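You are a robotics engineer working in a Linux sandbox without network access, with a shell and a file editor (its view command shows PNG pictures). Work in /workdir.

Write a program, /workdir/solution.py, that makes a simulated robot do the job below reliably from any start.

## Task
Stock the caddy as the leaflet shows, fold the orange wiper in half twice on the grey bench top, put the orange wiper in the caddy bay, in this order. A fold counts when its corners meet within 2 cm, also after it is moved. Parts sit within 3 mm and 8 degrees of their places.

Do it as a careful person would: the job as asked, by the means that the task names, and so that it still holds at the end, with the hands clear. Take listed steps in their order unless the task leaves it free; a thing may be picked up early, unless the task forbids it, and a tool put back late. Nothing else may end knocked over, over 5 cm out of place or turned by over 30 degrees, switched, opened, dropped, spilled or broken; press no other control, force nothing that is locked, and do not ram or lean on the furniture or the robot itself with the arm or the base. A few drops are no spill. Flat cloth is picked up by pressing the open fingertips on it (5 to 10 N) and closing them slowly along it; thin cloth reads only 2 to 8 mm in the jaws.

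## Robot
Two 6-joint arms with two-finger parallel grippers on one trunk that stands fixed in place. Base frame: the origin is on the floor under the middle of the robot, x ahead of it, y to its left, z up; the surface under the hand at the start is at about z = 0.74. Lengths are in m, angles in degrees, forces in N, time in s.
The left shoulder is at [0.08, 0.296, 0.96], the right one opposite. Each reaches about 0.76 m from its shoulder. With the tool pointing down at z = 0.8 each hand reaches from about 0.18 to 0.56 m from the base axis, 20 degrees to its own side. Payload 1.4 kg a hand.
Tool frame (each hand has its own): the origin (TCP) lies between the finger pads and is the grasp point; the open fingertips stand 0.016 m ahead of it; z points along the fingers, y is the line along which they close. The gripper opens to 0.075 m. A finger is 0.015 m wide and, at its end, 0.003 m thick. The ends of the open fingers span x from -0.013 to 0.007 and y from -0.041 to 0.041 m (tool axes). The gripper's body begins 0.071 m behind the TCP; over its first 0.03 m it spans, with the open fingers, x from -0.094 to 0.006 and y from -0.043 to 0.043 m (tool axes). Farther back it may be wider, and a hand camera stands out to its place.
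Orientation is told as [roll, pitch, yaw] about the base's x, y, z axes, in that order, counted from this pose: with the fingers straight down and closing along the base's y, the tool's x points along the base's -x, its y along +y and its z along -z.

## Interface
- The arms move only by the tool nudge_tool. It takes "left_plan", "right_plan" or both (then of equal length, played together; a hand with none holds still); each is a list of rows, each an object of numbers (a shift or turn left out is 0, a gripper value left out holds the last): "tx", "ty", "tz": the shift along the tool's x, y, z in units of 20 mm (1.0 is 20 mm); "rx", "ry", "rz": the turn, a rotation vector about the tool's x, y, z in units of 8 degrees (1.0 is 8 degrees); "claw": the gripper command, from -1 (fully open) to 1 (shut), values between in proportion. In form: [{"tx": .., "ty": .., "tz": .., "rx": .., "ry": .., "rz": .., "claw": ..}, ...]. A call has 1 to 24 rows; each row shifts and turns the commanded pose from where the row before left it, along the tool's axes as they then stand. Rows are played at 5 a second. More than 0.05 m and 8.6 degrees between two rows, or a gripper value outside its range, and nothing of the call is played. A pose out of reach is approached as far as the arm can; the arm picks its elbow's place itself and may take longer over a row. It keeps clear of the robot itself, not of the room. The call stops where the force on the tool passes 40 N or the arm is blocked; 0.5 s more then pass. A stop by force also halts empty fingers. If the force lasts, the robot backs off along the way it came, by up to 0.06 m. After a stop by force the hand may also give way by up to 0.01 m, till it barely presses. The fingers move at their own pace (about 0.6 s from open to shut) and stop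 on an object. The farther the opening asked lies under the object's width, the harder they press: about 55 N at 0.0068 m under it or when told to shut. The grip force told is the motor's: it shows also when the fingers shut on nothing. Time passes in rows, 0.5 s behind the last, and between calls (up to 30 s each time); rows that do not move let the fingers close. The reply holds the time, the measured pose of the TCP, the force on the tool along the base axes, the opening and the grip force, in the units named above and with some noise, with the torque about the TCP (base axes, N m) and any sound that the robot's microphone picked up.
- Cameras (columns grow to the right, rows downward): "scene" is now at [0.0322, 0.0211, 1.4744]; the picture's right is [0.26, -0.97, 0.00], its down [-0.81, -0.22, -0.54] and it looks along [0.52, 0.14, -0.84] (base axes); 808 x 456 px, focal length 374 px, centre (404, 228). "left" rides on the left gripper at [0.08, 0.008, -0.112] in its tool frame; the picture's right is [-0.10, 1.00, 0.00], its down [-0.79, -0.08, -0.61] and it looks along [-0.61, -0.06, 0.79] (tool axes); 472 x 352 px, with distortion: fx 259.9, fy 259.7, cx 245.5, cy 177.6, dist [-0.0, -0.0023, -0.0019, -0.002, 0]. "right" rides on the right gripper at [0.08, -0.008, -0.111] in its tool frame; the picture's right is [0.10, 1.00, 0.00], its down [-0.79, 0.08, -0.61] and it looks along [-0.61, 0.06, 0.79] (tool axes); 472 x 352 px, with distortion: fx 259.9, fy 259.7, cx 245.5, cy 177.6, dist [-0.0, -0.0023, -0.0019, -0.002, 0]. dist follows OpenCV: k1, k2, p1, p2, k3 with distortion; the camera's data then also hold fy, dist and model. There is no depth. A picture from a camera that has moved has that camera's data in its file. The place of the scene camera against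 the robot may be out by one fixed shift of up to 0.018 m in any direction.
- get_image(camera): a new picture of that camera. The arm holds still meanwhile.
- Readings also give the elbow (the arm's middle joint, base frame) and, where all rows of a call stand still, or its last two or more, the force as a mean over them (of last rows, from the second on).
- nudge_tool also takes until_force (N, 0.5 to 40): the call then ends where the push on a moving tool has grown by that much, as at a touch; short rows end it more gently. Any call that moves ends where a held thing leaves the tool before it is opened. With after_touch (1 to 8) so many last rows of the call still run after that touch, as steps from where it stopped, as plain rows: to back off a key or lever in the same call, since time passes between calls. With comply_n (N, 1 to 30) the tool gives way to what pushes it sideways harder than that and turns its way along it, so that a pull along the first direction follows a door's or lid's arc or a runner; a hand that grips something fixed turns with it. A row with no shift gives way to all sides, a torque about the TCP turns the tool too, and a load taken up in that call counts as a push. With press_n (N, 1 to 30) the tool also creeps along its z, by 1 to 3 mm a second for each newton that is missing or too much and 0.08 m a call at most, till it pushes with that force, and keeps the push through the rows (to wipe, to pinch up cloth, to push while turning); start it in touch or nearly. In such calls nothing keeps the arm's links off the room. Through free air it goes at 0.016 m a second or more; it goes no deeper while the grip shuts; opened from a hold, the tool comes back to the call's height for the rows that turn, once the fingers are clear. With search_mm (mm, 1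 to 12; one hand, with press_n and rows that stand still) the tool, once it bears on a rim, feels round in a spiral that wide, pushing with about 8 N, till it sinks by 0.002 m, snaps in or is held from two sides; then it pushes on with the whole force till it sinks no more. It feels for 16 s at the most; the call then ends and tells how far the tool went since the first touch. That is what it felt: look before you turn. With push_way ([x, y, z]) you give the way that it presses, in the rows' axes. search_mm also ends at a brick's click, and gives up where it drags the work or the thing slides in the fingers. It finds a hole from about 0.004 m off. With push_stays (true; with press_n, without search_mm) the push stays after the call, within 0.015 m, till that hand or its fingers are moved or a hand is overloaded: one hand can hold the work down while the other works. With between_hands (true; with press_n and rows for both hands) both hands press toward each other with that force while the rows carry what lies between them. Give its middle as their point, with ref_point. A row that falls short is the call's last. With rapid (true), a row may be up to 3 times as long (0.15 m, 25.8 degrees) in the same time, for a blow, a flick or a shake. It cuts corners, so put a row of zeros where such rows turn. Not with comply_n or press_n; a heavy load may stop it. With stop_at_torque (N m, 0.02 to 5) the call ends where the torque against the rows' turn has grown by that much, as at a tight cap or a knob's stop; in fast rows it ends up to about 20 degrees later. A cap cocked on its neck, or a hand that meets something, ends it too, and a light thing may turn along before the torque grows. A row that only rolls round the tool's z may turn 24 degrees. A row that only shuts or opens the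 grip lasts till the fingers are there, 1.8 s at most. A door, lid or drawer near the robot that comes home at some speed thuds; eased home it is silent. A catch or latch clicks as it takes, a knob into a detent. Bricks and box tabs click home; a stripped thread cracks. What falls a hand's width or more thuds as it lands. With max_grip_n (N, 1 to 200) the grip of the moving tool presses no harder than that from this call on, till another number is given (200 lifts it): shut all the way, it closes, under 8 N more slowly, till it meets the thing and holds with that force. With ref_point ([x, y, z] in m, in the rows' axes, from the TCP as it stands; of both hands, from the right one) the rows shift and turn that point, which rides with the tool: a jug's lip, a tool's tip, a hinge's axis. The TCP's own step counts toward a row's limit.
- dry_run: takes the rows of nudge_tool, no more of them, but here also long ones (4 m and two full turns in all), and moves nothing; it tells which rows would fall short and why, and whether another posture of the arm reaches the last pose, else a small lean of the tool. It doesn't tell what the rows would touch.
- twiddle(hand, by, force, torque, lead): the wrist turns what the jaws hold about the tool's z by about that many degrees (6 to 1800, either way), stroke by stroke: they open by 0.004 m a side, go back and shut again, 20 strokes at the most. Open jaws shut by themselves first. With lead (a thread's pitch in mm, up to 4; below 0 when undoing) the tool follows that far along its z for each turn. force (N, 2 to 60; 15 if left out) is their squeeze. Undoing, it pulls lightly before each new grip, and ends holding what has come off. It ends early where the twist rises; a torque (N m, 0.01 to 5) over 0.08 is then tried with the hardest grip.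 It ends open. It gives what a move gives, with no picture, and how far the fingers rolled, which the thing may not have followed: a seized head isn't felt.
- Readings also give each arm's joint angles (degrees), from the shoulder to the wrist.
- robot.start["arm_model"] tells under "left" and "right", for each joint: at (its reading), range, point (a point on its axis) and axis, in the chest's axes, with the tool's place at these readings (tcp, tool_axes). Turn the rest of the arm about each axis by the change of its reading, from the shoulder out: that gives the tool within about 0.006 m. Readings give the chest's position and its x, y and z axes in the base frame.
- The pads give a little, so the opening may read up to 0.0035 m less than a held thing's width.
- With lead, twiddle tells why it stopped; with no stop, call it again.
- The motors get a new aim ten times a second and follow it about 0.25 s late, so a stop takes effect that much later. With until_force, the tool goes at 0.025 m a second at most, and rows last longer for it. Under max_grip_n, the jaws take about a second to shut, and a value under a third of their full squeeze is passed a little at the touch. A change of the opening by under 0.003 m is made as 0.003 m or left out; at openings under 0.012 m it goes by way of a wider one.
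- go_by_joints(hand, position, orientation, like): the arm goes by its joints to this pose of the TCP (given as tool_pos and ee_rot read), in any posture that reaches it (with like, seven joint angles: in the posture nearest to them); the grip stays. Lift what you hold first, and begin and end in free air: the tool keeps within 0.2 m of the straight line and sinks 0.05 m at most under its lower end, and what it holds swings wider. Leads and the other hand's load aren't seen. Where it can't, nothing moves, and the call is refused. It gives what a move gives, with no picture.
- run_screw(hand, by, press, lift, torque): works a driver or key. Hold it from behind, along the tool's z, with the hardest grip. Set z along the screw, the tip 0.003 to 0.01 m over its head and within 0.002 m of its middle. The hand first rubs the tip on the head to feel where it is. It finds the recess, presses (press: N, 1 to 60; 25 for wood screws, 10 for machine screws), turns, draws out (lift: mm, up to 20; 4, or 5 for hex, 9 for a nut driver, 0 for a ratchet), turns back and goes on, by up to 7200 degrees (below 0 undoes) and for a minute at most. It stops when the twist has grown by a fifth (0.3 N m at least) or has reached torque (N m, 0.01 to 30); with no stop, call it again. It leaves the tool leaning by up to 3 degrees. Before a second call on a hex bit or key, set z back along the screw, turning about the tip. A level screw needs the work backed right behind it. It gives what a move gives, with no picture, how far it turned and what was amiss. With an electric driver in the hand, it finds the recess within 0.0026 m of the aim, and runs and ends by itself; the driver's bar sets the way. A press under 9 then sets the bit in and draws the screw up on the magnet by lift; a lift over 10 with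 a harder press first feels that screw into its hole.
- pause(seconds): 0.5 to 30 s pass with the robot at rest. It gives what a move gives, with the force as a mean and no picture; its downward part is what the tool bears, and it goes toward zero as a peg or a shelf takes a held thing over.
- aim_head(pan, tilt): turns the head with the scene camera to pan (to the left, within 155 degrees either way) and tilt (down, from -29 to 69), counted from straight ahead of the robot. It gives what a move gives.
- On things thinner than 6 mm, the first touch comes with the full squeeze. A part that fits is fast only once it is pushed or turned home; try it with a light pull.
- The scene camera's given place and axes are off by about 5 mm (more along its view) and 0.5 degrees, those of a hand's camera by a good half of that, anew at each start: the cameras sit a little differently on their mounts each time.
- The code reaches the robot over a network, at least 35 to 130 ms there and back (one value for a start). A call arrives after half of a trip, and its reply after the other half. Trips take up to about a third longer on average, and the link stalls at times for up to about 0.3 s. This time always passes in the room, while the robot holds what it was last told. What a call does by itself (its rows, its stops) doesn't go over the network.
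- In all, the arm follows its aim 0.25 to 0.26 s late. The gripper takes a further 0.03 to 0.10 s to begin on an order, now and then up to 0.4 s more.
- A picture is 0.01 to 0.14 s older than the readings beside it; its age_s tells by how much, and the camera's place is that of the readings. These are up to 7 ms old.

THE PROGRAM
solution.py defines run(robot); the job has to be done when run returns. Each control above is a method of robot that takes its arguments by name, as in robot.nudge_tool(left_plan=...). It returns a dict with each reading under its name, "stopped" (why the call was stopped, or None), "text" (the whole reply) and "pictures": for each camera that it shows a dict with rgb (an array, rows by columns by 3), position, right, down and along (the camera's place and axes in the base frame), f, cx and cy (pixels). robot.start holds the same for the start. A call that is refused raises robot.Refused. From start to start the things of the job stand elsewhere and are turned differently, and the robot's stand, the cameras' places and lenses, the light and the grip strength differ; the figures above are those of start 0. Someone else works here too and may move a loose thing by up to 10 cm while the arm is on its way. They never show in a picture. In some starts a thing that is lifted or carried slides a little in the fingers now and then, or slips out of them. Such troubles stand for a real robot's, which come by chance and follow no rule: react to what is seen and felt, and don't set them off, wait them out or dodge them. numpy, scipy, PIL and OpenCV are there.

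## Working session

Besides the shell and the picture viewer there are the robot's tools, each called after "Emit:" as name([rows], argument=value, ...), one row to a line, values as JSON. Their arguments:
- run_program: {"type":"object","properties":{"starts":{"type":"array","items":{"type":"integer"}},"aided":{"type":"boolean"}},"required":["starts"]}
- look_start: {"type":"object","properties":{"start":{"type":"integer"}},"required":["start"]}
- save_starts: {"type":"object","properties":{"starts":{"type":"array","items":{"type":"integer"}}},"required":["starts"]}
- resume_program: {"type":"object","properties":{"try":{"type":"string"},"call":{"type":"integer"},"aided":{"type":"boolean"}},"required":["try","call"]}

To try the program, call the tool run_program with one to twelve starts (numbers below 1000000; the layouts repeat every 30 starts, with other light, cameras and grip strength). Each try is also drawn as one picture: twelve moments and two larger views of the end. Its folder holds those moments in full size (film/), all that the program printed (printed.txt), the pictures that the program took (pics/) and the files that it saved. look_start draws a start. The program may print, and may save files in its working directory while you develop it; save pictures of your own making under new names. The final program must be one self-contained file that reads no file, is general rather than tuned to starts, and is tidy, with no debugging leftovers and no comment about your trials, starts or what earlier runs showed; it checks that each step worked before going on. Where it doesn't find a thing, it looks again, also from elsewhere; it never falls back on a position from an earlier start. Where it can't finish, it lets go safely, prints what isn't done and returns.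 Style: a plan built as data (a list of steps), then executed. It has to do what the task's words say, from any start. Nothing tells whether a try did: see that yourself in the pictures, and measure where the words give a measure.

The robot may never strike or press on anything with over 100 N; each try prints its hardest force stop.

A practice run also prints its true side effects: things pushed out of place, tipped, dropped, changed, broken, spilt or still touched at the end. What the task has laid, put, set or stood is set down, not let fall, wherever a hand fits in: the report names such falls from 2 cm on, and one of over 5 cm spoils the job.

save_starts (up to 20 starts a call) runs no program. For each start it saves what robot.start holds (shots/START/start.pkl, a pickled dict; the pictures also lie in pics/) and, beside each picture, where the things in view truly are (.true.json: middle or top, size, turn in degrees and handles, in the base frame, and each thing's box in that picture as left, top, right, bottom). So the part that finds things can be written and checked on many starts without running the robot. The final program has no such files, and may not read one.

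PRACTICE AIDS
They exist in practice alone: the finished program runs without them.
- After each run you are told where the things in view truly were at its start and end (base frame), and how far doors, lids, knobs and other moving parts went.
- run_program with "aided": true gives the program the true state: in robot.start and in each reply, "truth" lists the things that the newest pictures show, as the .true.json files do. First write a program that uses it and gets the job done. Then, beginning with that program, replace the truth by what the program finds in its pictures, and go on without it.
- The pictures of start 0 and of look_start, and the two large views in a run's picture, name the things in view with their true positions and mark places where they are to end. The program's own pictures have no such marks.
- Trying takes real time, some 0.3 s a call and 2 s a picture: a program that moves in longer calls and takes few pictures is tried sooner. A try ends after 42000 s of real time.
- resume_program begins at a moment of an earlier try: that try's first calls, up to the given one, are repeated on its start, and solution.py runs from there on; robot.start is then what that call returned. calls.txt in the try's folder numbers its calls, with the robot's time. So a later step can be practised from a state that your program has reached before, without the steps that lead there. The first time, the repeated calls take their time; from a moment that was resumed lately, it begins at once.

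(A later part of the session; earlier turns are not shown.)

```bash
cd /workdir/dev; cat src/60_wiper.py src/64_spreading.py; cat loop.py
```

```text
# ---------------------------------------------------------------- seeing the wiper

WIPER_SIDE = 0.292
WIPER_Z = BENCH_Z + 0.002
WIPER_CHART = Chart((0.10, -0.85), (0.90, 0.40), 0.001)


def wiper_cover(view):
    """For each pixel the share that the wiper takes up."""
    red, green, blue = np.moveaxis(view.smooth + 5, -1, 0)
    orange = (red > 2.0 * blue) & (red > 1.45 * green) & (green > 1.27 * blue)
    core = ndimage.binary_opening(orange, np.ones((4, 4)))
    if core.sum() < 250:
        raise Trouble("the wiper is not seen")
    warm = view.rgb[..., 1] - view.rgb[..., 2]
    usual = blurred(warm * core, 4) / np.maximum(blurred(core, 4), 1e-6)
    usual = np.where(ndimage.binary_dilation(core, iterations=12), usual, np.inf)
    return np.where(core, 1, np.clip(warm / np.maximum(usual, 0.5 * np.median(warm[core])), 0, 1)).astype(np.float32)


@dataclass
class Corner:
    """Where two straight stretches of an outline meet: their directions from there, their lengths."""

    point: np.ndarray
    ways: np.ndarray
    lengths: np.ndarray
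    blunt: float
    index: int

    @property
    def angle(self):
        return np.degrees(np.arccos(self.ways[0] @ self.ways[1]))


def line_through(points):
    """The middle and direction of the line that fits points, and their greatest distance from it."""
    offsets = points - points.mean(0)
    way = np.linalg.svd(offsets, full_matrices=False)[2][0]
    return points.mean(0), way * np.sign(way @ offsets[-1]), np.abs(np.cross(offsets, way)[:, 2]).max()


def crossing(a, a_way, b, b_way):
    return a + a_way * np.cross(b - a, b_way)[2] / np.cross(a_way, b_way)[2]


class Outline:
    """The wiper's outline as if it all lay at one height, counter-clockwise from above.

    With near, it is the outline of the piece that shows most around that point.
    """

    def __init__(self, view, near=None, z=WIPER_Z):
        pixels = view.project(WIPER_CHART.points(z))
        self.seen = ~cover(view, grow=3, arms=False)(WIPER_CHART.points(z))
        mask = (view.sample(pixels, blurred(wiper_cover(view), 0.5)) > 0.5) & self.seen
        around = True if near is None else np.linalg.norm(WIPER_CHART.points(near[2]) - near, axis=-1) < 0.07
        self.mask = ndimage.binary_fill_holes(largest_patch(mask, around))
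        if self.mask.sum() < 1000:
            raise Trouble("the wiper is not on the bench")
        border = cv2.findContours(self.mask.astype(np.uint8), cv2.RETR_EXTERNAL, cv2.CHAIN_APPROX_NONE)[0][0]
        places = ndimage.gaussian_filter1d(WIPER_CHART.place(border[:, 0, ::-1]), 1.5, axis=0, mode="wrap")
        run = np.cumsum(np.linalg.norm(places - np.roll(places, 1, 0), axis=1))
        even = np.arange(0, run[-1], 0.001)
        self.points = np.c_[np.stack([np.interp(even, run, each) for each in places.T], 1), np.full(len(even), z)]
        self.sure = WIPER_CHART.read(ndimage.minimum_filter(self.seen, 7), self.points) > 0.5
        self.sure &= ~cover(view)(self.points)
        self.area = self.mask.sum() * WIPER_CHART.cell**2
        self.middle = at_height(WIPER_CHART.place(np.argwhere(self.mask).mean(0)), z)

    def farthest(self, heading):
        return self.points[(self.points @ level(heading)).argmax()]

    def inward_at(self, tip):
        """The heading from a tip of the outline into the cloth."""
        gaps = np.linalg.norm(self.points - tip, axis=1)
        return heading_of(self.points[gaps < gaps.min() + 0.03].mean(0) - tip)

    @cached_property
    def depth(self):
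        return ndimage.distance_transform_edt(self.mask) * WIPER_CHART.cell

    @cached_property
    def corners(self):
        before, after = (unit(np.roll(self.points, shift, 0) - self.points) for shift in (20, -20))
        bend = np.degrees(np.arctan2(np.cross(-before, after)[:, 2], -(before * after).sum(1)))
        corners = []
        for index in np.flatnonzero((bend == ndimage.maximum_filter1d(bend, 41, mode="wrap")) & (bend > 45)):
            sides = [(index + way * np.arange(8, 320)) % len(bend) for way in (1, -1)]
            if not all(self.sure[side[5:22]].all() for side in sides):
                continue
            lengths = [max(n for n in range(20, 313, 4) if n == 20 or line_through(self.points[side[:n]])[2] < 0.004)
                       for side in sides]
            (a, a_way, _), (b, b_way, _) = (line_through(self.points[side[:min(n, 50)]]) for side, n in zip(sides, lengths))
            point = crossing(a, a_way, b, b_way)
            corners.append(Corner(point, np.array([a_way, b_way]), (np.array(lengths) + 8) / 1000,
                                  np.linalg.norm(self.points - point, axis=1).min(), index))
        return corners

    @cached_property
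    def frame(self):
        """The corners of the four straight lines that fit best, counter-clockwise."""
        corners = np.c_[cv2.boxPoints(cv2.minAreaRect(self.points[:, :2].astype(np.float32))), [self.middle[2]] * 4]
        corners = corners[np.argsort(heading_of(corners - self.middle))]
        for reach in (0.04, 0.015, 0.008):
            lines = []
            for start, side in zip(corners, np.roll(corners, -1, 0) - corners):
                share = (self.points - start) @ side / (side @ side)
                near = (np.abs(share - 0.5) < 0.42) & (np.abs(np.cross(self.points - start, unit(side))[:, 2]) < reach)
                lines.append(line_through(self.points[near])[:2] if near.sum() > 20 else (start, unit(side)))
            corners = np.array([crossing(*lines[k - 1], *lines[k]) for k in range(4)])
        return corners

    def misfit(self, length, width):
        """By how much the outline departs from a rectangle of this size."""
        sides = np.roll(self.frame, -1, 0) - self.frame
        lengths = np.linalg.norm(sides, axis=1)
        outside = np.cross(self.points[:, None] - self.frame, unit(sides))[..., 2].max(1)
        skew = abs(unit(sides[0] - sides[2]) @ (sides[1] - sides[3])) / 2
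        dbg('misfit', lengths, round(outside.max(), 4), round(outside.min(), 4), round(skew, 4))  #dbg
        return max(min(np.abs(lengths - np.roll([length, width] * 2, k)).max() for k in (0, 1)),
                   outside.max(), -outside.min() / 2, skew / 2)


PLY_CHART = Chart((-0.03, -0.03), (0.09, 0.07), 0.00075)
PLY_STEP, PLY_BIAS, PLY_BEND, PLY_RIM, PLY_SIG, PLY_MED, PLY_PRIOR, PLY_ALONG = 0.01, 0.6, 0.15, 0.08, 1.1, 9, 0.12, 3.0


def best_runs(gains):
    """For each cell the most that can be gained on a fairly straight way from there to the last column."""
    runs = gains.copy()
    for column in reversed(range(gains.shape[1] - 1)):
        ahead = runs[:, column + 1]
        runs[:, column] += np.maximum(ahead, ndimage.maximum_filter1d(ahead, 3) - PLY_BEND)
    return runs


def ply_corners(view, corner, ways):
    """The top ply's corner near a corner of the folded wiper, and the tip of the outline that lies farthest from it.

    ways are the directions of the two edges from that corner. The top ply's edges run
    along the outline, or within it as sharp steps from shade to light.
    """
    offsets = PLY_CHART.points(0)[..., :2]
    places = corner + offsets @ ways
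    pixels, hidden = view.project(places), cover(view, grow=3, arms=False)(places)
    cloth = largest_patch(ndimage.binary_fill_holes(view.sample(pixels, blurred(wiper_cover(view), 0.5)) > 0.5) & ~hidden)
    if cloth.sum() < 1500:
        raise Trouble("the wiper's corner is not seen")
    depth, shade = ndimage.distance_transform_edt(cloth | hidden), np.log(view.sample(pixels)[..., 0] + 20)
    scores = -PLY_PRIOR * np.cumsum(cloth, 1)
    for turned in (np.asarray, np.transpose):
        slope = ndimage.gaussian_filter(turned(shade), (PLY_SIG, PLY_ALONG), order=(1, 0))
        sharp = np.clip((slope - ndimage.median_filter(slope, (int(PLY_MED), 1))) / PLY_STEP, 0, 1) - PLY_BIAS
        gains = np.select([turned(hidden), turned(depth) > 3.5, turned(depth) > 0], [0, sharp, PLY_RIM - 0.02 * (turned(depth) - 1)], -1)
        scores = scores + turned(best_runs(gains))
    top = places[cloth][scores[cloth].argmax()]
    tips = [places[cloth][(offsets[cloth] @ shares).argmin()] for shares in ([1, 0.45], [0.45, 1])]
    return top, max(tips, key=lambda tip: np.linalg.norm(tip - top))


# ---------------------------------------------------------------- spreading the wiper out

SIDE_GAP = 0.04
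TIP_DEPTH = 0.019
DIAGONAL = WIPER_SIDE * np.sqrt(2)
# Ways of fingertips that lay cloth out, from hanging free to lying: the distance to go and the height, in lengths of the cloth.
LONG_WAY = [(1.22, 1.1), (1.02, 0.93), (0.79, 0.78), (0.53, 0.53), (0.27, 0.27)]


def working_corner(room):
    """Where the near left corner of the wiper is to lie: beside the caddy, in reach of both hands."""
    return np.array([max(room.front + 0.015, 0.275), min(room.caddy[1, 3] - CADDY_HALF[1] - SIDE_GAP, 0), WIPER_Z])


def pleats_near(room, outline, tip, inset=0.011):
    """For some directions the pleat nearest to a tip that has both fingertips on the cloth."""
    places = Chart(tip - 0.1, tip + 0.1, 0.002).points(WIPER_Z).reshape(-1, 3)
    places[:, 0] = np.maximum(places[:, 0], max(room.front + 0.012, 0.262))
    pinches = []
    for way in level(outline.inward_at(tip) + np.arange(-75, 90, 30)):
        draw = way * PLEAT_OPENING / 2
        inside = np.minimum(*(WIPER_CHART.read(outline.depth, places + side * draw) for side in (-1, 1)))
        costs = np.linalg.norm(places - tip, axis=1) + 5 * np.maximum(inset - inside, 0)
        pinches.append(Pinch(places[costs.argmin()], way, drift=draw, cost=costs.min() / 0.01))
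    return pinches


def gathers_near(room, outline, tip):
    """For some directions the pinch that stands astride a tip and pushes its edges together."""
    offsets = outline.points[np.linalg.norm(outline.points - tip, axis=1) < 0.03] - tip
    pinches = []
    for turn, facing in product((0, -15, 15, -30, 30), (1, -1)):
        ahead, across = level(outline.inward_at(tip) + turn + np.array([0, 90]))
        depth = TIP_DEPTH - 0.004 * facing
        sides = offsets[offsets @ ahead < depth + 0.002] @ across
        place = at_height(tip + (depth - 0.008) * ahead + across * (sides.min() + sides.max()) / 2, BENCH_Z)
        pinches.append(Pinch(place, across, max(np.ptp(sides), 0.02) + 0.016, 0.008 * ahead, facing * ahead,
                             (turn / 12) ** 2, weight=4.5))
    return pinches


def take_tips(rig, room, outline, wanted, pinches_near):
    """Pinch tips of the outline where a look from close by shows them; tells the heading of the cloth from each hand's own."""
    idle = next((arm.balls for hand, arm in rig.arms.items() if hand not in wanted), None)
    pinches = {hand: pinches_near(room, outline, tip) for hand, tip in wanted.items()}
    holds = choose_holds(room, pinches, idle)
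    hover_over(rig, room, holds, 0.06)
    for hand, tip in wanted.items():
        closer = Outline(rig.look(hand), holds[hand].pinch.place)
        near = np.linalg.norm(closer.points - tip, axis=1) < 0.035
        if not near.any():
            raise Trouble("the wiper is not where it was")
        nearest = np.flatnonzero(near)[(closer.points[near] @ level(outline.inward_at(tip))).argmin()]
        dbg('closer', hand, tip[:2], np.round(1e3 * (closer.points[nearest] - tip)[:2]), closer.sure[nearest])  #dbg
        if closer.sure[nearest] and pinches_near is gathers_near:
            pinches[hand] = gathers_near(room, closer, closer.points[nearest])
        elif closer.sure[nearest]:
            pinches[hand] = [pinch.moved(pose_of(closer.points[nearest] - tip)) for pinch in pinches[hand]]
        pinches[hand] = [replace(pinch, facing=level(holds[hand].heading)) for pinch in pinches[hand]
                         if pinch.facing is None or pinch.facing @ level(holds[hand].heading) > 0]
    holds = choose_holds(room, pinches, idle)
    hover_over(rig, room, holds, 0.03)
    close_on(rig, holds)
    return {hand: outline.inward_at(tip) - holds[hand].heading for hand, tip in wanted.items()}


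def take_one_ply(rig, room, hand, heading, choices):
    """Pinch the tip that points toward a heading; again and in other ways while that takes no ply or several."""
    for left, pinches_near in reversed(list(enumerate(reversed(choices)))):
        outline = Outline(rig.look("scene"))
        try:
            twists = take_tips(rig, room, outline, {hand: outline.farthest(heading)}, pinches_near)
            if rig.arms[hand].opening < ONE_PLY or not left:
                return twists
        except Trouble:
            if not left:
                raise
        let_go(rig, room, [hand])


def track_to(end, heading, length, way):
    return np.array([at_height(end - length * back * level(heading), WIPER_Z + length * up) for back, up in way] + [end])


def stretch(rig):
    """Draw the hands apart until the cloth between them is taut."""
    gain = 1
    while gain > 0.011 and span_of(rig) < DIAGONAL - 0.03:
        before = span_of(rig)
        rig.shift({"right": 0.022 * level(-90)}, step=0.012)
        gain = span_of(rig) - before
        dbg('stretch', round(before, 3), round(gain, 3), [arm.force[1] for arm in rig.arms.values()], [arm.opening for arm in rig.arms.values()])  #dbg


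def lay_out(rig, room, twists, end, heading, length):
    """Lift held cloth of a length until it hangs free and draw it out toward a heading, with the hands turned to let it trail.

    The left hand, or else the right one, comes down at the end; two hands keep the cloth taut between them.
    """
    track, both = track_to(end, heading, length, LONG_WAY), len(twists) == 2
    track[0, 2] = max(track[0, 2], WIPER_Z + 0.31)
    aside, axes = {"left": 0 * UP, "right": both * span_of(rig) * level(-90)}, {}
    for hand, twist in twists.items():
        radials = heading_of(track + aside[hand] - arm_root(hand))
        trail, most = heading + 180 + 45 * both * SIDE[hand] * np.cos(np.radians(heading)), 100 - np.ptp(radials) / 2
        axes[hand] = tool_axes(radials.mean() + np.clip(wrapped(trail - twist - radials.mean()), -most, most), 0)
    carry_wiper(rig, room, {hand: track[0] + aside[hand] for hand in twists}, axes)
    if both:
        stretch(rig)
        aside["right"] = (span_of(rig) - 0.004) * level(-90)
    rig.look('scene'); W('hanging')  #dbg
    lead_wiper(rig, room, {hand: track[1:] + aside[hand] for hand in twists}, axes)


def unfold(rig, room, heading):
    """Open the cloth corner by corner: what trails behind when it is drawn out is one of its own corners."""
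    start, length = working_corner(room) + 0.015 * UP, DIAGONAL - TIP_DEPTH
    for count in range(5):
        twists = take_one_ply(rig, room, "right", heading, (gathers_near, pleats_near))
        lay_out(rig, room, twists, start + [0.12, -0.07 - length, 0], -90, length - 0.02)
        offsets = Outline(rig.look("scene")).points - tips(rig)["right"]
        trailing = offsets[np.linalg.norm(offsets, axis=1).argmax()]
        heading = heading_of(trailing)
        dbg('# drawn', np.linalg.norm(trailing)); W('drawn')  #dbg
        if np.linalg.norm(trailing) > length - 0.055 - 0.015 * count:
            break
        let_go(rig, room)
    else:
        raise Trouble("the wiper does not fall open")
    twists |= take_one_ply(rig, room, "left", heading, (gathers_near, pleats_near))
    lay_out(rig, room, twists, start + [0.02, -0.03, 0], 180, DIAGONAL / 2)
    let_go(rig, room, ["right"])
    rig.look('scene'); dbg('# triangle'); W('triangle')  #dbg
    twists |= take_one_ply(rig, room, "right", 0, [partial(pleats_near, inset=inset) for inset in (0.02, 0.04, 0.011)])
    lay_out(rig, room, twists, working_corner(room) + [0.29, -0.02, 0.02], 0, 0.255)
    let_go(rig, room)
    room.trailed = 180


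def tip_cost(room, corner):
    """How little a tip of the outline promises to be one of the cloth's own corners."""
    return corner.blunt / 0.01 + abs(corner.angle - 90) / 20 + 0.03 / corner.lengths.min() + 5 * (corner.point[0] < room.front)


def fetch_back(rig, room, outline):
    """Take cloth that lies on the caddy, or where its tips cannot be had, to the free part of the bench."""
    places = outline.middle + np.r_[np.zeros((1, 3)), 0.04 * level(np.arange(0, 360, 60))] + 0.006 * UP
    pleats = [Pinch(place, level(heading), cost=1e3 * np.sum((place - outline.middle) ** 2))
              for place in places[WIPER_CHART.read(outline.depth, places) > 0.015] for heading in range(0, 180, 30)]
    holds = choose_holds(room, {"right": pleats}, rig.arms["left"].balls)
    hover_over(rig, room, holds, 0.05)
    close_on(rig, holds)
    lay_out(rig, room, {"right": 90 - holds["right"].heading}, working_corner(room) + [0.12, -0.3, 0.015], -90, 0.22)
    let_go(rig, room)


def spread_wiper(rig, room, outline):
    """One go at getting the cloth flat, by the means that its outline and the goes so far suggest."""
    room.trailed = None
    clean, goes = near_hem(outline, 0.03), room.goes
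    near = clean or Hem({hand: outline.farthest(180 - 50 * side) for hand, side in SIDE.items()})
    is_open = outline.area > 0.62 * WIPER_SIDE**2 and near.length > 0.19 and (len(goes) < 5 or "unfold" in goes[-5:])
    holds = is_open and hem_holds(room, near, partial(edge_gathers, inset=0 if clean else 0.008))
    if outline.middle[1] > room.caddy[1, 3] - CADDY_HALF[1] or not holds and goes[-4:] == ["unfold"] * 4:
        goes.append("fetch")
        fetch_back(rig, room, outline)
    elif holds and clean and goes[-2:] != ["draw back"] * 2:
        goes.append("draw back")
        draw_back(rig, room, near, holds)
    elif holds:
        goes.append("turn over")
        turn_over(rig, room, near, holds)
    else:
        best = min(outline.corners, key=lambda corner: tip_cost(room, corner), default=None)
        goes.append("unfold")
        unfold(rig, room, heading_of(best.point - outline.middle) if goes[:-1] and best else -125)
def fold_first_(rig,room,o):
    order_corners(W('flat')); fold_first(rig,room,o)
STEPS=[('spread',spread_wiper,lies_flat),('fold1',fold_first_,partial(lies_halved,within=0.045)),('align',partial(match_corners,hands=SIDE,plies=2),lies_halved),
 ('fold2',fold_second,partial(lies_quartered,within=0.045)),('tidy',partial(match_corners,hands=['left'],plies=4),lies_quartered),('stow',stow_wiper,partial(lies_in_bay,within=0.04)),('bay',partial(match_corners,hands=['left'],plies=4),lies_in_bay)]
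def cloth_loop(rig,room,index,until,steps=99,strict=False):
    o=survey(rig,'start')
    while _D.time<until and steps:
        name,do,check=STEPS[index]; steps-=1
        try:
            do(rig,room,o); park(rig,room); ok=True
        except Exception as e:
            import traceback
            if not isinstance(e,Trouble): dbg('CRASH',traceback.format_exc())
            dbg('TROUBLE',name,e); let_go(rig,room); ok=False
        o=survey(rig,name)
        if index: ST(name)
        good=ok and bool(check(room,o))
        dbg('RESULT',room.goes[-1].replace(' ','') if name=='spread' else name,good)
        if strict and not good and name!='spread': return
        lenient=name in('align','tidy','bay') and STEPS[index-1][2](room,o)
        index=index+1 if good or lenient else index if not ok and name in('fold1','fold2','stow') and STEPS[index-1][2](room,o) else 0
        if index==0 and name!='spread': room.goes.clear()
        if index==len(STEPS):
            dbg('DONE'); index=0; room.goes.clear()
            if strict: return
```

```bash
cd /workdir/dev; cat dbg.py mix.py B.sh RR.sh build.py
```

```text
# ---- dev only
import pickle as _pk, time as _time, os as _os
np.set_printoptions(precision=4, suppress=True, linewidth=200)
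class _D: n=0; t0=_time.time(); truth={}; calls=0; time=0; on=True; last=None; tag=''
def dbg(*a):
    if _D.on: print(f'[{_time.time()-_D.t0:.0f}s c{_D.calls} t{_D.time}]',*a,file=open('log.txt','a'))
    else: print(*a)
def dbg_move(rig,hand,reply,options):
    arm=rig.arms[hand]
    print(f'c{_D.calls} t{reply["time"]}',hand,'at',arm.point,'off',np.round((arm.read[:3,3]-pose_at(hand,arm.aim)[:3,3])*1e3,1),np.round(arm.angles-arm.aim,2),'F',arm.force,'open',arm.opening,options,reply['stopped'],
          [l for l in reply['text'].split('\n') if not l.startswith(('left_','right_','time:','chest','head pan')) and 'joints allow' not in l],file=open('moves.txt','a'))
def dbg_view(rig,camera,view):
    view.n=_D.n; d=dict(vars(view)); d['rgb']=np.clip(np.round(view.rgb),0,255).astype(np.uint8)
    view.n=_D.n
    _pk.dump(dict(view=d,cam=camera,truth=_D.truth,calls=_D.calls),open(f'v{_D.n:03d}_{camera}.pkl','wb')); _D.n+=1
def dbg_save(name,**k):
    if _D.on: _pk.dump(k,open(f's{_D.n:03d}_{name}.pkl','wb'))
def dbg_img(name,im):
    if _D.on: cv2.imwrite(f'i{_D.n:03d}_{name}.png',np.clip(im,0,255).astype(np.uint8)[...,::-1])
class Rec:
    def __init__(s,r):
        s._r=r; s.start=r.start; s.Refused=r.Refused; s._t(r.start)
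    def _t(s,rep):
        _D.last=rep; _D.time=rep.get('time',_D.time)
        _D.truth={**_D.truth,**{t['name']:t for t in rep.get('truth') or []}}
    def __getattr__(s,n):
        def f(**k):
            rep=getattr(s._r,n)(**k); _D.calls+=1; s._t(rep); return rep
        return f
def load_view(f):
    d=_pk.load(open(f,'rb')); v=View.__new__(View); v.arms_in_view=[]; vars(v).update(d['view']); v.rgb=v.rgb.astype(np.float32); v.truth=d['truth']; v.cam=d['cam']; v.calls=d['calls']; v.n=f[-14:]
    if int(f.split('/')[-2].split('_')[0])<=136 and v.tool is not None: v.pose=shifted(v.pose,-0.001*UP); v.tool=shifted(v.tool,-0.001*UP)
    return v
def start_sig(robot):
    p=robot.start['pictures']; return tuple(np.round(np.r_[p['scene']['position'],robot.start['head pan, tilt']],3).tolist())
def dev_setup(robot,park=True):
    rig=Rig(robot); sig=start_sig(robot) if 'left' in robot.start.get('pictures',{}) else None
    if park:
        rig.swing({h:park_pose(h) for h in SIDE}); rig.take(robot.aim_head(pan=0,tilt=57))
    if sig in _CAL or (sig is None and _USE):
        c=_CAL[sig or _USE]
        for h,a in rig.arms.items(): a.errors,a.camera_error=map(np.array,c['arms'][h])
        rig.scene_error=np.array(c['scene']); caddy=np.array(c['caddy'])
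    else:
        view=rig.look('scene'); seen=find_caddy(view)
        caddy=calibrate(rig,find_room(view,rig.arms))
        rig.scene_error=fit_scene_camera(view,caddy,seen)
    dbg_save('cal',sig=sig,caddy=caddy,arms={h:(a.errors,a.camera_error) for h,a in rig.arms.items()},scene=rig.scene_error)
    _D.caddy=caddy
    return rig,caddy
def mine(points): return np.array(points)
def W(tag=''):
    if 'orange wiper' not in _D.truth: return
    w=_D.truth['orange wiper']; c=mine(w['own_corners']); tag=='_' or dbg('wiper',tag,np.round(c,3).tolist(),w['lies_open'],w['top_z'],'sides',np.round(np.linalg.norm(c-np.roll(c,1,0),axis=1),3)); return c
def dev_room(caddy,arms=None):
    cx,cy=caddy[:2,3]
    lx,ly=_D.truth['leaflet']['centre'][:2] if 'leaflet' in _D.truth else (cx+0.35,cy-0.08)
    return Room(arms or {h:Arm(h) for h in SIDE},caddy,cx-0.19,cy+0.385,pose_of([lx,ly,BENCH_Z])@turn_about_z(_D.truth['leaflet']['yaw']+90 if 'leaflet' in _D.truth else 0)@small_motion([-0.097,0,0,0,np.radians(LEAFLET_LEAN),0]),{**{k:Part(k,at_height(carry(caddy,k.socket),BAY_Z)) for k in KINDS},**{k.name:Part(k,at_height(_D.truth[k.name]['centre'],BENCH_Z)) for k in KINDS if k.name in _D.truth}})
def FE(tag):
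    c=W(tag)
    if c is None: return
    d=lambda i,j:np.linalg.norm(c[i]-c[j]); dbg(tag,'fold1 err',np.round(min([d(0,1),d(2,3)],[d(0,3),d(1,2)],key=max),4),'all',round(max(d(i,j) for i in range(4) for j in range(i)),4))
def survey(rig,tag):
    o=Outline(rig.look('scene')); dbg('#',tag,round(o.area,4)); dbg('tips',[(np.round(c.point[:2],3).tolist(),round(c.angle),c.lengths.tolist(),round(float(c.blunt),3)) for c in o.corners]); FE('# '+tag); return o
def SE(tag):
    c=W(tag)
    if c is None: return
    pairs=min([(0,1),(3,2)],[(0,3),(1,2)],key=lambda ps:max(np.linalg.norm(c[i]-c[j]) for i,j in ps))
    u=unit(at_height(c[list(pairs[0])].mean(0)-c[list(pairs[1])].mean(0),0)); u*=np.sign(u[0]); w=np.cross(u,UP)
    dbg('strip errors (along, out)',[(np.round(c[i,:2],3).tolist(),np.round(1e3*np.array([(c[i]-c[j])@u,(c[i]-c[j])@w,c[i,2]-c[j,2]])).tolist()) for i,j in pairs])

def true_of(room,kind):
    t=_D.truth.get(kind.name); c=_D.truth.get('care caddy')
    if not t or not c: return None
    M=getattr(_D,'M',None)
    if M is None: M=_D.M=_D.caddy@np.linalg.inv(caddy_pose(*c['centre'][:2],c['yaw']+90))
    return carry(M,t['centre']),t['tilt']
def dbg_part(tag,view,room,part,*a):
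    t=true_of(room,part.kind)
    dbg(tag,getattr(view,'n',''),part.kind.name,np.round(a,2),*(() if t is None else ('err',np.round(1e3*(part.middle-t[0]),1),'tilt',round(part.tilt,1),t[1])))

def dbg_sink(tag,rig,room,seat):
    a=rig.arms['left']; p=room.held.moved(a.pose); t=true_of(room,seat.kind); fw=unit(np.cross(UP,a.pose[:3,1]))*-1; R=np.array([fw,np.cross(UP,fw),UP])
    dbg(tag,seat.kind.name[:6],'est',np.round(1e3*R@(p.foot-seat.foot),1),*(() if t is None else ('true',np.round(1e3*R@(t[0]-seat.kind.seat(_D.caddy).middle),1),'tilt',t[1])),'F',np.round(R@a.force,1),'lean',round(np.degrees(np.arccos(-a.pose[2,2]))))
def order_corners(c):
    """ids of the true corners: L1 L2 R2 R1, from the flat cloth"""
    near=np.argsort(c[:,0])[:2]; far=np.argsort(c[:,0])[2:]; nl,nr=sorted(near,key=lambda k:-c[k,1]); fl,fr=sorted(far,key=lambda k:-c[k,1]); _D.ids=[fl,nl,nr,fr]
def fmt(p): return '('+','.join(f'{1e3*x:.0f}' for x in p)+')'
def ST(tag):
    c=W('_')
    if c is None or not hasattr(_D,'ids'): return
    c=c[_D.ids]
    if np.linalg.norm(c[0]-c[3])>0.2: dbg('ST',tag,'L',fmt(c[1]-c[0]),'R',fmt(c[2]-c[3]))
    else: dbg('ST',tag,*[fmt(p) for p in c[1:]-c[0]],'all',round(1e3*pdist(c).max()))
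def dbg_plies(hem,z,tops,shifts,worst,room):
    c=W('_'); n=_D.n-len(tops)
    if c is None or not hasattr(_D,'ids'): dbg('PLIES',n,round(1e3*worst),{h:fmt(s[:2]) for h,s in shifts.items()}); return
    c=c[_D.ids]; T={'left':c[1],'right':c[2]} if len(tops)==2 else {'left':c[3]}; L={'left':c[0],'right':c[3]}
    dbg('PLIES',n,'worst',round(1e3*worst),*[f'{h[0]}: shift {fmt(shifts[h][:2])} toperr {fmt((tops[h]-T[h])[:2])} lowerr {fmt((room.lowest[h]-L[h])[:2])}' for h in tops]); ST('look')
    dbg_save('plies',hem={h:at_height(p,z) for h,p in hem.corners.items()},lower=L,top=T,all=c,z=z,views={h:n+k for k,h in enumerate(tops)})
def layout_of(robot):
    return _CAL.get(start_sig(robot),{}).get('start')
def run(robot):
    n=layout_of(robot); rig,caddy=dev_setup(robot); parts,until=ARGS
    if n in parts or n is None:
        room=find_room(rig.look('scene'),rig.arms); room.caddy=caddy; parts_loop(rig,room,until)
        park(rig,room); rig.shift({'left':0*UP},max_grip_n=200)
    else: room=dev_room(caddy,rig.arms)
    cloth_loop(rig,room,0,until)
#!/bin/bash
# B.sh template 'args' [start] [lib]
cd /workdir/dev; (cat ${4:-loop.py}; sed "s/ARGS/$2/" $1) > cur.py; python3 build.py cur.py ${3:-25}
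#!/bin/bash
# RR.sh N : outcome digest of the last N runs
cd /workdir/runs; for R in $(ls -d $1_*); do echo -n "$R: "; python3 - $R <<'PY'
import re,sys
out=[];err=''
for l in open(sys.argv[1]+'/log.txt'):
    m=re.match(r'\[\d+s c(\d+) t([\d.]+)\] (.*)',l)
    if not m: continue
    c,t,x=m.groups()
    e=re.match(r'# (\w+) fold1 err \[([\d. e-]+)\] all ([\d.]+)',x)
    if e: err={'fold1':'/'.join(str(round(1e3*float(v))) for v in e[2].split()),'fold2':str(round(1e3*float(e[3]))),'align':'/'.join(str(round(1e3*float(v))) for v in e[2].split()),**dict.fromkeys(('stow','tidy','bay'),str(round(1e3*float(e[3]))))}.get(e[1],'')
    if x.startswith('TROUBLE'): out.append('!'+' '.join(x.split()[2:])[-22:].replace(' ','_'))
    if x.startswith('RESULT'):
        _,n,ok=x.split()[:3]; out.append(n+(f'({err})' if err else '')+('+' if ok=='True' else '-')+(f'c{c}' if ok=='True' else ''))
print(' '.join(out),'t',t)
PY
done
#!/usr/bin/env python3
"""build.py [exp.py|dev|final] [start to use when resuming] : solution.py from src/ (+ dbg + experiment); also lib.py for offline use"""
import sys,glob,os,re,pickle
import numpy as np
os.chdir(os.path.dirname(os.path.abspath(__file__)))
src=''.join(open(f).read() for f in sorted(glob.glob('src/*.py')))
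cal=pickle.load(open('calcache.pkl','rb')) if os.path.exists('calcache.pkl') else {}
L=lambda a:np.round(a,6).tolist()
for f in sorted(glob.glob('../runs/*/s*_cal.pkl')):
    c=pickle.load(open(f,'rb'))
    if int(f.split('/')[2].split('_')[0])<=136:
        for a,b in c['arms'].values():
            if len(a)==12: a[8]-=0.001
    if c.get('sig') and len(c['arms']['left'][0])==12: cal[c['sig']]=dict(start=int(f.split('/')[2].split('start')[1]),caddy=L(c['caddy']),scene=L(c['scene']),arms={h:(L(a),L(b)) for h,(a,b) in c['arms'].items()})
pickle.dump(cal,open('calcache.pkl','wb'))
use=[s for s,c in cal.items() if len(sys.argv)>2 and c['start']==int(sys.argv[2])]
d=open('dbg.py').read()+f'\n_CAL={cal!r}\n_USE={use[0] if use else None}\n'
open('lib.py','w').write(src+'\n'+d+'\n_D.on=False\n')
if len(sys.argv)>1:
    if sys.argv[1]=='final':
        out=''.join(l for l in src.splitlines(True) if not l.rstrip().endswith('#dbg')).rstrip()+'\n'
    else:
        out=src+'\n'+d+'\n'+(open(sys.argv[1]).read() if sys.argv[1]!='dev' else '')+'\n_run=run\ndef run(robot):\n    try: _run(Rec(robot))\n    except Exception:\n        import traceback; dbg(traceback.format_exc()[-900:])\n'
    compile(out,'solution.py','exec'); open('../solution.py','w').write(out)
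```

```bash
cd /workdir/dev; cat src/40_room.py src/45_survey.py
```

```text
# ---------------------------------------------------------------- keeping clear

# Balls along an arm: shares of shoulder, elbow and the two wrist points, and the radius.
ARM_BALLS = np.array([(0, 1 - s, s, 0, 0.045) for s in np.linspace(0, 1.06, 6)] + [(0, 0, 0.3, 0.7, 0.042)])
WRIST_MOTOR = 0.055, 0.03
TRUNK = (-0.3, -0.44, 0.825), (0.166, 0.44, 0.94)
# The leaflet's frame stands in the middle of its lower edge and leans back with it.
LEAFLET_LEAN, LEAFLET_BOX = 35.0, ((0, -0.215, -0.02), (0.3, 0.215, 0.33))
TWEAKS = np.array(list(product(range(-70, 71, 10), range(-70, 71, 10), (-30, 0, 30))), float)


def other(hand):
    return "left" if hand == "right" else "right"


def box_distance(points, low, high):
    outside = np.maximum(np.subtract(low, points), points - high)
    return np.linalg.norm(np.maximum(outside, 0), axis=-1) + np.minimum(outside.max(-1), 0)


def arm_balls(hand, points, axes, opening):
    """Middles and radii of balls that fill hand and arm at these tool points and axes."""
    balls = hand_balls(hand, opening)
    joints = arm_points(hand, solve_arm(hand, points, axes)[0])
    root, _, first, second = np.moveaxis(joints, -2, 0)
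    motor = second + WRIST_MOTOR[0] * unit(np.cross(second - first, np.cross(UP, root - arm_root(hand))))
    middles = [points[..., None, :] + balls[:, :3] @ np.swapaxes(axes, -1, -2), ARM_BALLS[:, :4] @ joints, motor[..., None, :]]
    return np.concatenate(middles, -2), np.r_[balls[:, 3], ARM_BALLS[:, 4], WRIST_MOTOR[1]]


def balls_at(hand, pose, opening=0.04):
    return arm_balls(hand, pose[:3, 3], pose[:3, :3], opening)


def balls_apart(balls, others):
    """The least gap between an arm in many postures and the other one, with the berth that the robot keeps."""
    (middles, radii), (other_middles, other_radii) = balls, others
    berth = np.select([radii > 0.04, radii > 0.025], [0.02, 0.008])
    gaps = (cdist(middles.reshape(-1, 3), other_middles) - other_radii - berth).min(1)
    return (gaps.reshape(middles.shape[:-1]) - radii - berth).min(-1)


@dataclass
class Room:
    """The arms, and what stands on and around the bench."""

    arms: dict
    caddy: np.ndarray
    front: float
    wall: float
    leaflet: np.ndarray
    parts: dict = field(default_factory=dict)
    held: Part = None
    last_hold: np.ndarray = field(default_factory=lambda: at_height(arm_root(PART_HAND) + 0.15 * level(0), BENCH_Z))
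    just_surveyed: bool = True
    goes: list = field(default_factory=list)
    trailed: float = None
    lowest: dict = field(default_factory=dict)

    def shift_caddy(self, caddy):
        self.caddy = caddy
        self.parts |= {kind: replace(part, foot=kind.seat(caddy).foot) for kind, part in self.parts.items() if part.seated}

    def floor(self, points):
        """The height of what lies under points: the bench, the bay's floor or the rest of the caddy."""
        local = carry(np.linalg.inv(self.caddy), points)[..., :2]
        in_bay, on_caddy = (np.abs(local - BAY_MIDDLE[:2]) < BAY_HALF).all(-1), (np.abs(local) < CADDY_HALF).all(-1)
        return np.select([in_bay, on_caddy], [BAY_Z, DECK_Z], BENCH_Z)

    def distance(self, points, but=None):
        """How far points are from everything other than the bench top."""
        local = carry(np.linalg.inv(self.caddy), points)
        outer = box_distance(local, np.r_[-CADDY_HALF, 0], np.r_[CADDY_HALF, RIM_Z])
        bay = box_distance(local - BAY_MIDDLE, (-BAY_HALF, -BAY_HALF, 0), (BAY_HALF, BAY_HALF, 2))
        gaps = [np.maximum(outer, -bay), self.wall - points[..., 1], box_distance(points, *TRUNK),
                box_distance(carry(np.linalg.inv(self.leaflet), points), *LEAFLET_BOX)]
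        return np.min(gaps + [part.distance(points) for kind, part in self.parts.items() if kind != but], 0)

    def clearance(self, balls, but=None):
        """The least gap that balls leave; the fingers' small ones may come down to the bench."""
        middles, radii = balls
        above = np.where(radii > 0.0075, middles[..., 2] - BENCH_Z, np.inf)
        return (np.minimum(self.distance(middles, but), above) - radii).min(-1)


def crowding(gaps, wanted):
    """A cost that is nothing at the wanted gap and steep toward no gap."""
    return 30 * (np.maximum(wanted - gaps, 0) / wanted) ** 2 + 300 * (gaps < 0.15 * wanted)


def plan_track(room, hand, wishes, others, opening, free_end, berth, stiffness):
    """Poses that keep the wished fingertip places, turned as little as reach and clearance need.

    The first wish is where the hand is; others lists the other arm's balls at each wish.
    stiffness tells how much a turn about each of the base's axes counts.
    """
    arm, balls = room.arms[hand], [balls_at(hand, wish, opening) for wish in wishes[1:]]
    if (all(arm.reaches(wish[:3, 3], wish[:3, :3], 0.012 + 0.016 * free_end) for wish in wishes[1:])
            and min(map(room.clearance, balls)) > 0.02 + berth and min(map(balls_apart, balls, others[1:])) > 0.035 + 2 * berth):
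        return wishes[1:]
    turns = Rotation.from_rotvec(TWEAKS, degrees=True).as_matrix()
    changes = cdist(TWEAKS, TWEAKS, "sqeuclidean") / 20**2
    sizes = TWEAKS**2 @ stiffness / 35**2
    total, layers = np.where(sizes > 0, np.inf, 0), []
    for wish, beside in zip(wishes[1:], others[1:]):
        axes = turns @ wish[:3, :3]
        points = tip_of(wish) - tip_in(axes)
        fits, spare = arm.reaches(points, axes), arm.leeway(points, axes)[0]
        costs = sizes + 2000 + 5000 * np.maximum(0.012 - spare, 0)
        if fits.any():
            balls = arm_balls(hand, points[fits], axes[fits], opening)
            costs[fits] = (sizes[fits] + crowding(room.clearance(balls), 0.02 + berth)
                           + crowding(balls_apart(balls, beside) - 0.01, 0.025 + 2 * berth))
        through = total[:, None] + changes
        layers.append((through.argmin(0), points, axes))
        total = through.min(0) + costs
    choice, track = (total + 300 * np.maximum(0.028 - spare, 0)).argmin() if free_end else sizes.argmin(), []
    dbg('track', hand, len(wishes), round(total[choice], 1))  #dbg
    for before, points, axes in reversed(layers):
        track.insert(0, pose_of(points[choice], axes[choice]))
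        choice = before[choice]
    return track


def plan_tracks(rig, room, wishes, jaws, *how):
    """Tracks for one hand or both through equally many wished poses."""
    count = len(next(iter(wishes.values())))
    tracks = {hand: [arm.pose] + list(wishes.get(hand, [arm.pose] * count)) for hand, arm in rig.arms.items()}
    for hand in wishes:
        beside = [balls_at(other(hand), pose) for pose in tracks[other(hand)]]
        widest = max(rig.arms[hand].opening, jaws.get(hand, 0))
        tracks[hand][1:] = plan_track(room, hand, tracks[hand], beside, widest, *how)
    balls = {hand: [balls_at(hand, pose, rig.arms[hand].opening) for pose in track] for hand, track in tracks.items()}
    for gaps in [list(map(balls_apart, *balls.values()))] + [list(map(room.clearance, balls[hand])) for hand in wishes]:
        if min(gaps) < min(gaps[0] - 0.003, 0.0):
            dbg('gaps', np.round(gaps, 3))  #dbg
            raise Trouble("there is no free way for the arms")
    return {hand: tracks[hand][1:] for hand in wishes}


def follow(rig, room, wishes, free_end=True, stiffness=(1, 1, 1), **options):
    """Take hands through wished poses; where the robot refuses a posture, go on with a wider berth."""
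    for berth in (0.0, 0.015, 0.03):
        tracks = plan_tracks(rig, room, wishes, options.get("jaws", {}), free_end, berth, stiffness)
        stopped = rig.move(tracks, **options)
        if stopped != "out of reach":
            break
        done = np.argmin(sum(cdist([tip_of(pose) for pose in way], [tip_of(rig.arms[hand].pose)])
                             for hand, way in wishes.items()))
        wishes = {hand: way[done:] for hand, way in wishes.items()}
    if stopped or max(gap(rig.arms[hand].pose, track[-1])[0] for hand, track in tracks.items()) > 0.045:
        raise Trouble(f"a move was cut short ({stopped or 'out of reach'})")


def heading_for(hand, pose):
    """The tool's heading if it were stood upright, counted from the way that its arm points."""
    x, z = pose[:3, 0], pose[:3, 2]
    radial = heading_of(pose[:3, 3] - arm_root(hand))
    return radial + wrapped(heading_of(-x - x[2] / (1 - z[2]) * (z - UP)) - radial)


def turning(hand, start, end, share):
    """Axes part of the way between two poses, going round by the side that the wrist allows."""
    first, last = heading_for(hand, start), heading_for(hand, end)
    untwisted = blend(start @ turn_about_z(first), end @ turn_about_z(last), share)
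    return (untwisted @ turn_about_z(-first - share * (last - first)))[:3, :3]


def tip_in(axes):
    """The point between the fingertips' rear edges, at the height of their lowest point, from the TCP."""
    return axes @ (FINGER_END + [0.007, 0, 0]) - UP * 0.015 * np.maximum(axes[..., 2:, 0], 0)


def tip_of(pose):
    return pose[:3, 3] + tip_in(pose[:3, :3])


def at_tip(tip, axes):
    return pose_of(tip - tip_in(axes), axes)


def arch(hand, start, end, height, count=8):
    """Wished poses that rise to a height, cross over and come down."""
    first, last = tip_of(start), tip_of(end)
    tops = [at_height(tip, max(tip[2], height)) for tip in (first, last)]
    shares = np.linspace(0, 1, count - 1)
    return [at_tip(tops[0] + share * (tops[1] - tops[0]), turning(hand, start, end, share)) for share in shares] + [end]


def travel(rig, room, goals, height=BENCH_Z + 0.13, **options):
    """Take hands to poses: over an arch of a height, or directly where they are close by."""
    gaps = np.array([gap(rig.arms[hand].pose, goal) for hand, goal in goals.items()])
    close_by = (gaps < (0.06, 50)).all()
    ways = {hand: arch(hand, rig.arms[hand].pose, goal, 0 if close_by else height, 3 if close_by else 8) for hand, goal in goals.items()}
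    follow(rig, room, ways, free_end=False, **options)


# ---------------------------------------------------------------- surveying the bench

PART_HAND = "left"
PART_CHART = Chart((0.14, -0.45), (0.90, 0.62), 0.002)
CLOSE_BY, GOOD_MATCH = 0.40, 0.42
# The merit of a sighting that will do for a part known to be there, of two that will do for any part, and of one.
LIKELY, FAIR, CERTAIN = 0.6, 0.7, 0.85


def bench_edge(view, starts, way):
    """How far the bench reaches along a way from a row of points, up to its dark trim or to what hides it."""
    steps = np.arange(0, 0.45, 0.002)
    light = np.median(view.sample(view.project(starts[:, None] + steps[:, None] * way), brightness(view.rgb)[..., 0]), 0)
    return steps[np.r_[light[:-3] - light[3:] > 0.25, True].argmax() + 2]


def find_leaflet(view, caddy):
    """The pose of the pale board that leans back behind the caddy."""
    edge = [(0, y, 0) for y in np.linspace(-0.19, 0.19, 16)] + [(0, y, z) for y in (-0.21, 0.21) for z in np.linspace(0.015, 0.07, 5)]
    outward = np.array([(0, 0, -0.007)] * 16 + [(0, -0.008, 0)] * 5 + [(0, 0.008, 0)] * 5)
    places = (Chart((0.15, -0.25), (0.40, 0.2), 0.006).points(BENCH_Z) + caddy[:3, 3]).reshape(-1, 1, 3)
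    light, best = brightness(view.smooth)[..., 0], (-np.inf, None)
    for heading in range(-24, 25, 3):
        axes = Rotation.from_euler("yz", [LEAFLET_LEAN, heading], degrees=True).as_matrix()
        inner, outer = (view.sample(view.project(places + (edge + side * outward) @ axes.T), light) for side in (-1, 1))
        scores = (np.clip(inner - outer, -0.1, 0.3) + np.clip(inner - brightness(bench_colour(view)), -0.3, 0.2)).mean(1)
        best = max(best, (scores.max(), pose_of(places[scores.argmax(), 0], axes)), key=lambda each: each[0])
    return best[1]


def find_room(view, arms):
    """The caddy, the bench's front edge, the wall beside it and the leaflet, from a scene picture."""
    caddy = find_caddy(view)
    if caddy is None:
        raise Trouble("the caddy is not seen")
    x, y = caddy[:2, 3]
    beside = Chart((x - 0.1, y + 0.2), (x + 0.3, y + 0.2), 0.01).points(BENCH_Z)[:, 0]
    before = Chart((x - 0.1, y - 0.4), (x - 0.1, y + 0.3), 0.01).points(BENCH_Z)[0]
    return Room(arms, caddy, x - 0.095 - bench_edge(view, before, level(180)), y + 0.204 + bench_edge(view, beside, level(90)), find_leaflet(view, caddy))


def open_places(view, room):
    """The chart's points on whatever a part could rest on, and which of them the view is good for."""
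    places = PART_CHART.points(0.0)
    places[..., 2] = room.floor(places)
    eye, local = (carry(np.linalg.inv(room.leaflet), each) for each in (view.eye, places))
    on_board = eye + (local - eye) * (eye[0] / np.minimum(eye[0] - local[..., :1], -1e-6))
    behind = (local[..., 0] > -0.005) & (box_distance(on_board, *LEAFLET_BOX) < 0.005)
    near = view.tool is None or np.linalg.norm(places - view.eye, axis=-1) < CLOSE_BY
    return places, (places[..., 0] > room.front - 0.025) & (places[..., 1] < room.wall) & ~behind & near


def likely_parts(maps, kind, places, allowed, lying, hidden):
    """The few places where a kind fits a view best, standing or lying."""
    pivot = 0.3 * kind.heights[2]
    pivots = places + UP * (kind.radius if lying else pivot)
    painted = maps.view.sample(maps.view.project(pivots), maps[kind.paint]) > 0.3
    cells = np.argwhere(allowed & ndimage.binary_dilation(painted, iterations=3))
    cells = cells[::1 + len(cells) // (3000 if lying else 20000)]
    if not len(cells):
        return []
    axes, pivots = level(np.arange(0, 360, 15)) if lying else [UP], pivots[tuple(cells.T)]
    scores = np.array([match_part(maps, kind, pivots - pivot * axis, axis, hidden) for axis in axes])
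    parts = []
    while len(parts) < 4 and scores.max() > 0.2:
        turn, best = np.unravel_index(scores.argmax(), scores.shape)
        parts.append(Part(kind, pivots[best] - pivot * axes[turn], axes[turn]))
        scores[:, np.linalg.norm(pivots - pivots[best], axis=1) < 0.012] = 0
    return parts


def find_parts(view, room, kinds):
    """Those of the kinds that a view shows; what fits best is taken first and is not taken for anything else."""
    maps, (places, allowed) = paints_of(view), open_places(view, room)
    found = {kind: part for kind, part in room.parts.items() if kind not in kinds}
    for lying in (False, True):
        hidden = cover(view, found.values())
        options = [part for kind in kinds if kind not in found for part in likely_parts(maps, kind, places, allowed, lying, hidden)]
        while options:
            scores = [match_part(maps, part.kind, part.foot[None], part.axis, hidden)[0] for part in options]
            best = options[np.argmax(scores)]
            dbg('find', view.n, lying, best.kind.name, best.foot, round(max(scores), 2))  #dbg
            if max(scores) < GOOD_MATCH:
                break
            found[best.kind] = best
            hidden = cover(view, found.values(), grow=1)
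            options = [part for part in options if part.kind != best.kind and best.distance(part.middle) > 0]
    return {kind: found[kind] for kind in kinds if kind in found}


def hidden_for(view, room, part):
    """A test for a part's points that a view does not show: behind nearer parts or fingers, or within the deck."""
    ahead = [other for other in room.parts.values() if other.kind != part.kind
             and np.linalg.norm(other.foot - view.eye) < np.linalg.norm(part.foot - view.eye)]
    covered = cover(view, ahead)

    def hidden(points):
        below = np.maximum(DECK_Z + 0.001 - points[..., 2:], 0) / (view.eye[2] - points[..., 2:])
        return covered(points) | ((below[..., 0] > 0) & (room.floor(points + below * (view.eye - points)) == DECK_Z))

    return hidden


def shows(view, room, part):
    """Whether enough of a part's place is in a hand's picture to tell if the part is there."""
    return np.linalg.norm(part.foot - view.eye) < CLOSE_BY and hidden_for(view, room, part)(part_outline(part, view)[0]).mean() < 0.45


def sight_part(view, room, part, within):
    """A resting part as a hand's picture shows it near its place, and the merit of that sighting."""
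    hidden, upright = hidden_for(view, room, part), part.tilt < 45
    shifts = Chart((-within,) * 2, (within,) * 2, 0.001 if upright else 0.002).points(0).reshape(-1, 3)
    axes = [UP] if upright else level(heading_of(part.axis) + np.arange(-20, 21, 5))
    rough, score = best_match(paints_of(view), part, shifts, axes, hidden, part.kind.length / 3)
    height = BAY_Z if part.seated else room.floor(rough.middle) + (0 if upright else part.kind.radius)
    slack = np.radians(3 if part.seated or not upright else 0.3)

    def prior(each):
        return np.r_[(each.foot[2] - height) / 0.0008, (each.axis[:2] if upright else each.axis[2:]) / slack,
                     (each.middle - part.middle)[:2] / (within / 2.5)]

    seen, share = max((fit_part(view, start, hidden, prior) for start in (part, rough)), key=lambda fit: fit[1] - 0.01 * np.sum(prior(fit[0]) ** 2))
    dbg_part('sight', view, room, seen, score, share)  #dbg
    return replace(seen, sure=True), (share + 0.3 * score) * (score > 0.05)


def in_sight(pose, points):
    """Which points a hand's camera sees from close by and clear of the fingers."""
    local = carry(np.linalg.inv(pose), points) - CAMERA_PLACE
    slope, aside = (local[:, :2] / np.maximum(local[:, 2:], 1e-3)).T
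    return (np.abs(slope + 0.38) < 0.22) & (np.abs(aside) < 0.6) & (np.linalg.norm(local, axis=1) < CLOSE_BY - 0.03)


def look_at(rig, room, targets, eyes):
    """A slanting picture from close by of the first target and of as many others as may be, from a new place; or None."""
    def merit(pose):
        eye = carry(pose, CAMERA_PLACE)
        return (in_sight(pose, targets).sum() - gap(rig.arms[PART_HAND].pose, pose)[1] / 40 - 25 * max(unit(eye - targets[0])[2] - 0.82, 0)
                - 5 * sum(np.linalg.norm(eye - earlier) < 0.07 for earlier in eyes))

    pose = max(viewpoints(room, PART_HAND, targets[0]), default=None, key=merit)
    if pose is not None:
        travel(rig, room, {PART_HAND: pose}, height=BENCH_Z + 0.16, rest=1)
        eyes.append(carry(pose, CAMERA_PLACE))
        return rig.look(PART_HAND)


def missing_kinds(room):
    return [kind for kind in KINDS if kind not in room.parts and not (room.held and room.held.kind == kind)]


def inspect_parts(rig, room):
    """Look from close by at the parts that are not sure, and forget those that do not show."""
    eyes, failures, glimpsed = [], [], set()
    while unsure := sorted((part for part in room.parts.values() if not part.sure), key=lambda part: part.foot[0]):
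        view = look_at(rig, room, np.array([part.middle for part in unsure]), eyes)
        for part in filter(partial(shows, view, room), unsure) if view else ():
            seen, merit = sight_part(view, room, part, 0.004 if part.seated else 0.016)
            if merit > CERTAIN or merit > FAIR and (part.kind in glimpsed or part.seated):
                room.parts[part.kind] = seen if not part.seated else replace(part, sure=True)
            elif merit > FAIR:
                glimpsed.add(part.kind)
        if not room.parts[unsure[0].kind].sure:
            failures.append(unsure[0].kind)
            if failures.count(unsure[0].kind) == 3:
                del room.parts[unsure[0].kind]


def search_bench(rig, room):
    """Go over the bench with the hand's camera as long as parts are missing."""
    unseen = Chart((room.front + 0.04, -0.15), (room.caddy[0, 3] + 0.3, room.wall - 0.06), 0.07).points(BENCH_Z).reshape(-1, 3)
    unseen = unseen[np.argsort(np.linalg.norm(unseen - room.last_hold, axis=1))]
    while missing_kinds(room) and len(unseen):
        view, unseen = look_at(rig, room, unseen, []), unseen[1:]
        if view:
            unseen = unseen[~in_sight(view.tool, unseen)]
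            for kind, part in find_parts(view, room, missing_kinds(room)).items():
                seen, merit = sight_part(view, room, part, 0.004)
                if merit > FAIR and shows(view, room, part):
                    room.parts[kind] = replace(seen, sure=merit > CERTAIN + 0.15)
            inspect_parts(rig, room)


def resight_caddy(rig, room):
    """Put the caddy's place right by a look at its deck from close by."""
    middle = np.mean([kind.socket for kind in KINDS], 0)
    view = look_at(rig, room, carry(room.caddy, [middle] + [kind.socket for kind in KINDS]), [])
    held = [room.held.moved(view.tool)] if view and room.held else []
    sighting = view and sight_deck(view, room.caddy, 20, cover(view, [*held, *room.parts.values()]))
    if sighting:
        heading = heading_of(sighting.caddy[:3, 0])
        place = view.on_plane(view.project(carry(sighting.caddy, middle)), DECK_Z) - carry(turn_about_z(heading), middle)
        room.shift_caddy(caddy_pose(*place[:2], heading))


def survey_room(rig, room):
    """Look over the whole bench anew and find every part; those that sit in the caddy go with it."""
    park(rig, room)
    view = rig.look("scene")
    seen = find_room(view, rig.arms)
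    room.leaflet = seen.leaflet
    if (np.array(gap(room.caddy, seen.caddy)) > (0.005, 1.2)).any():
        room.shift_caddy(seen.caddy)
        resight_caddy(rig, room)
    shifts = Chart((-0.008,) * 2, (0.008,) * 2, 0.002).points(0).reshape(-1, 3)
    for part in room.parts.values():
        part.sure = part.seated or best_match(paints_of(view), part, shifts, [part.axis], hidden_for(view, room, part))[1] > GOOD_MATCH
    inspect_parts(rig, room)
    room.parts |= find_parts(view, room, missing_kinds(room))
    inspect_parts(rig, room)
    search_bench(rig, room)
    room.just_surveyed = True
```

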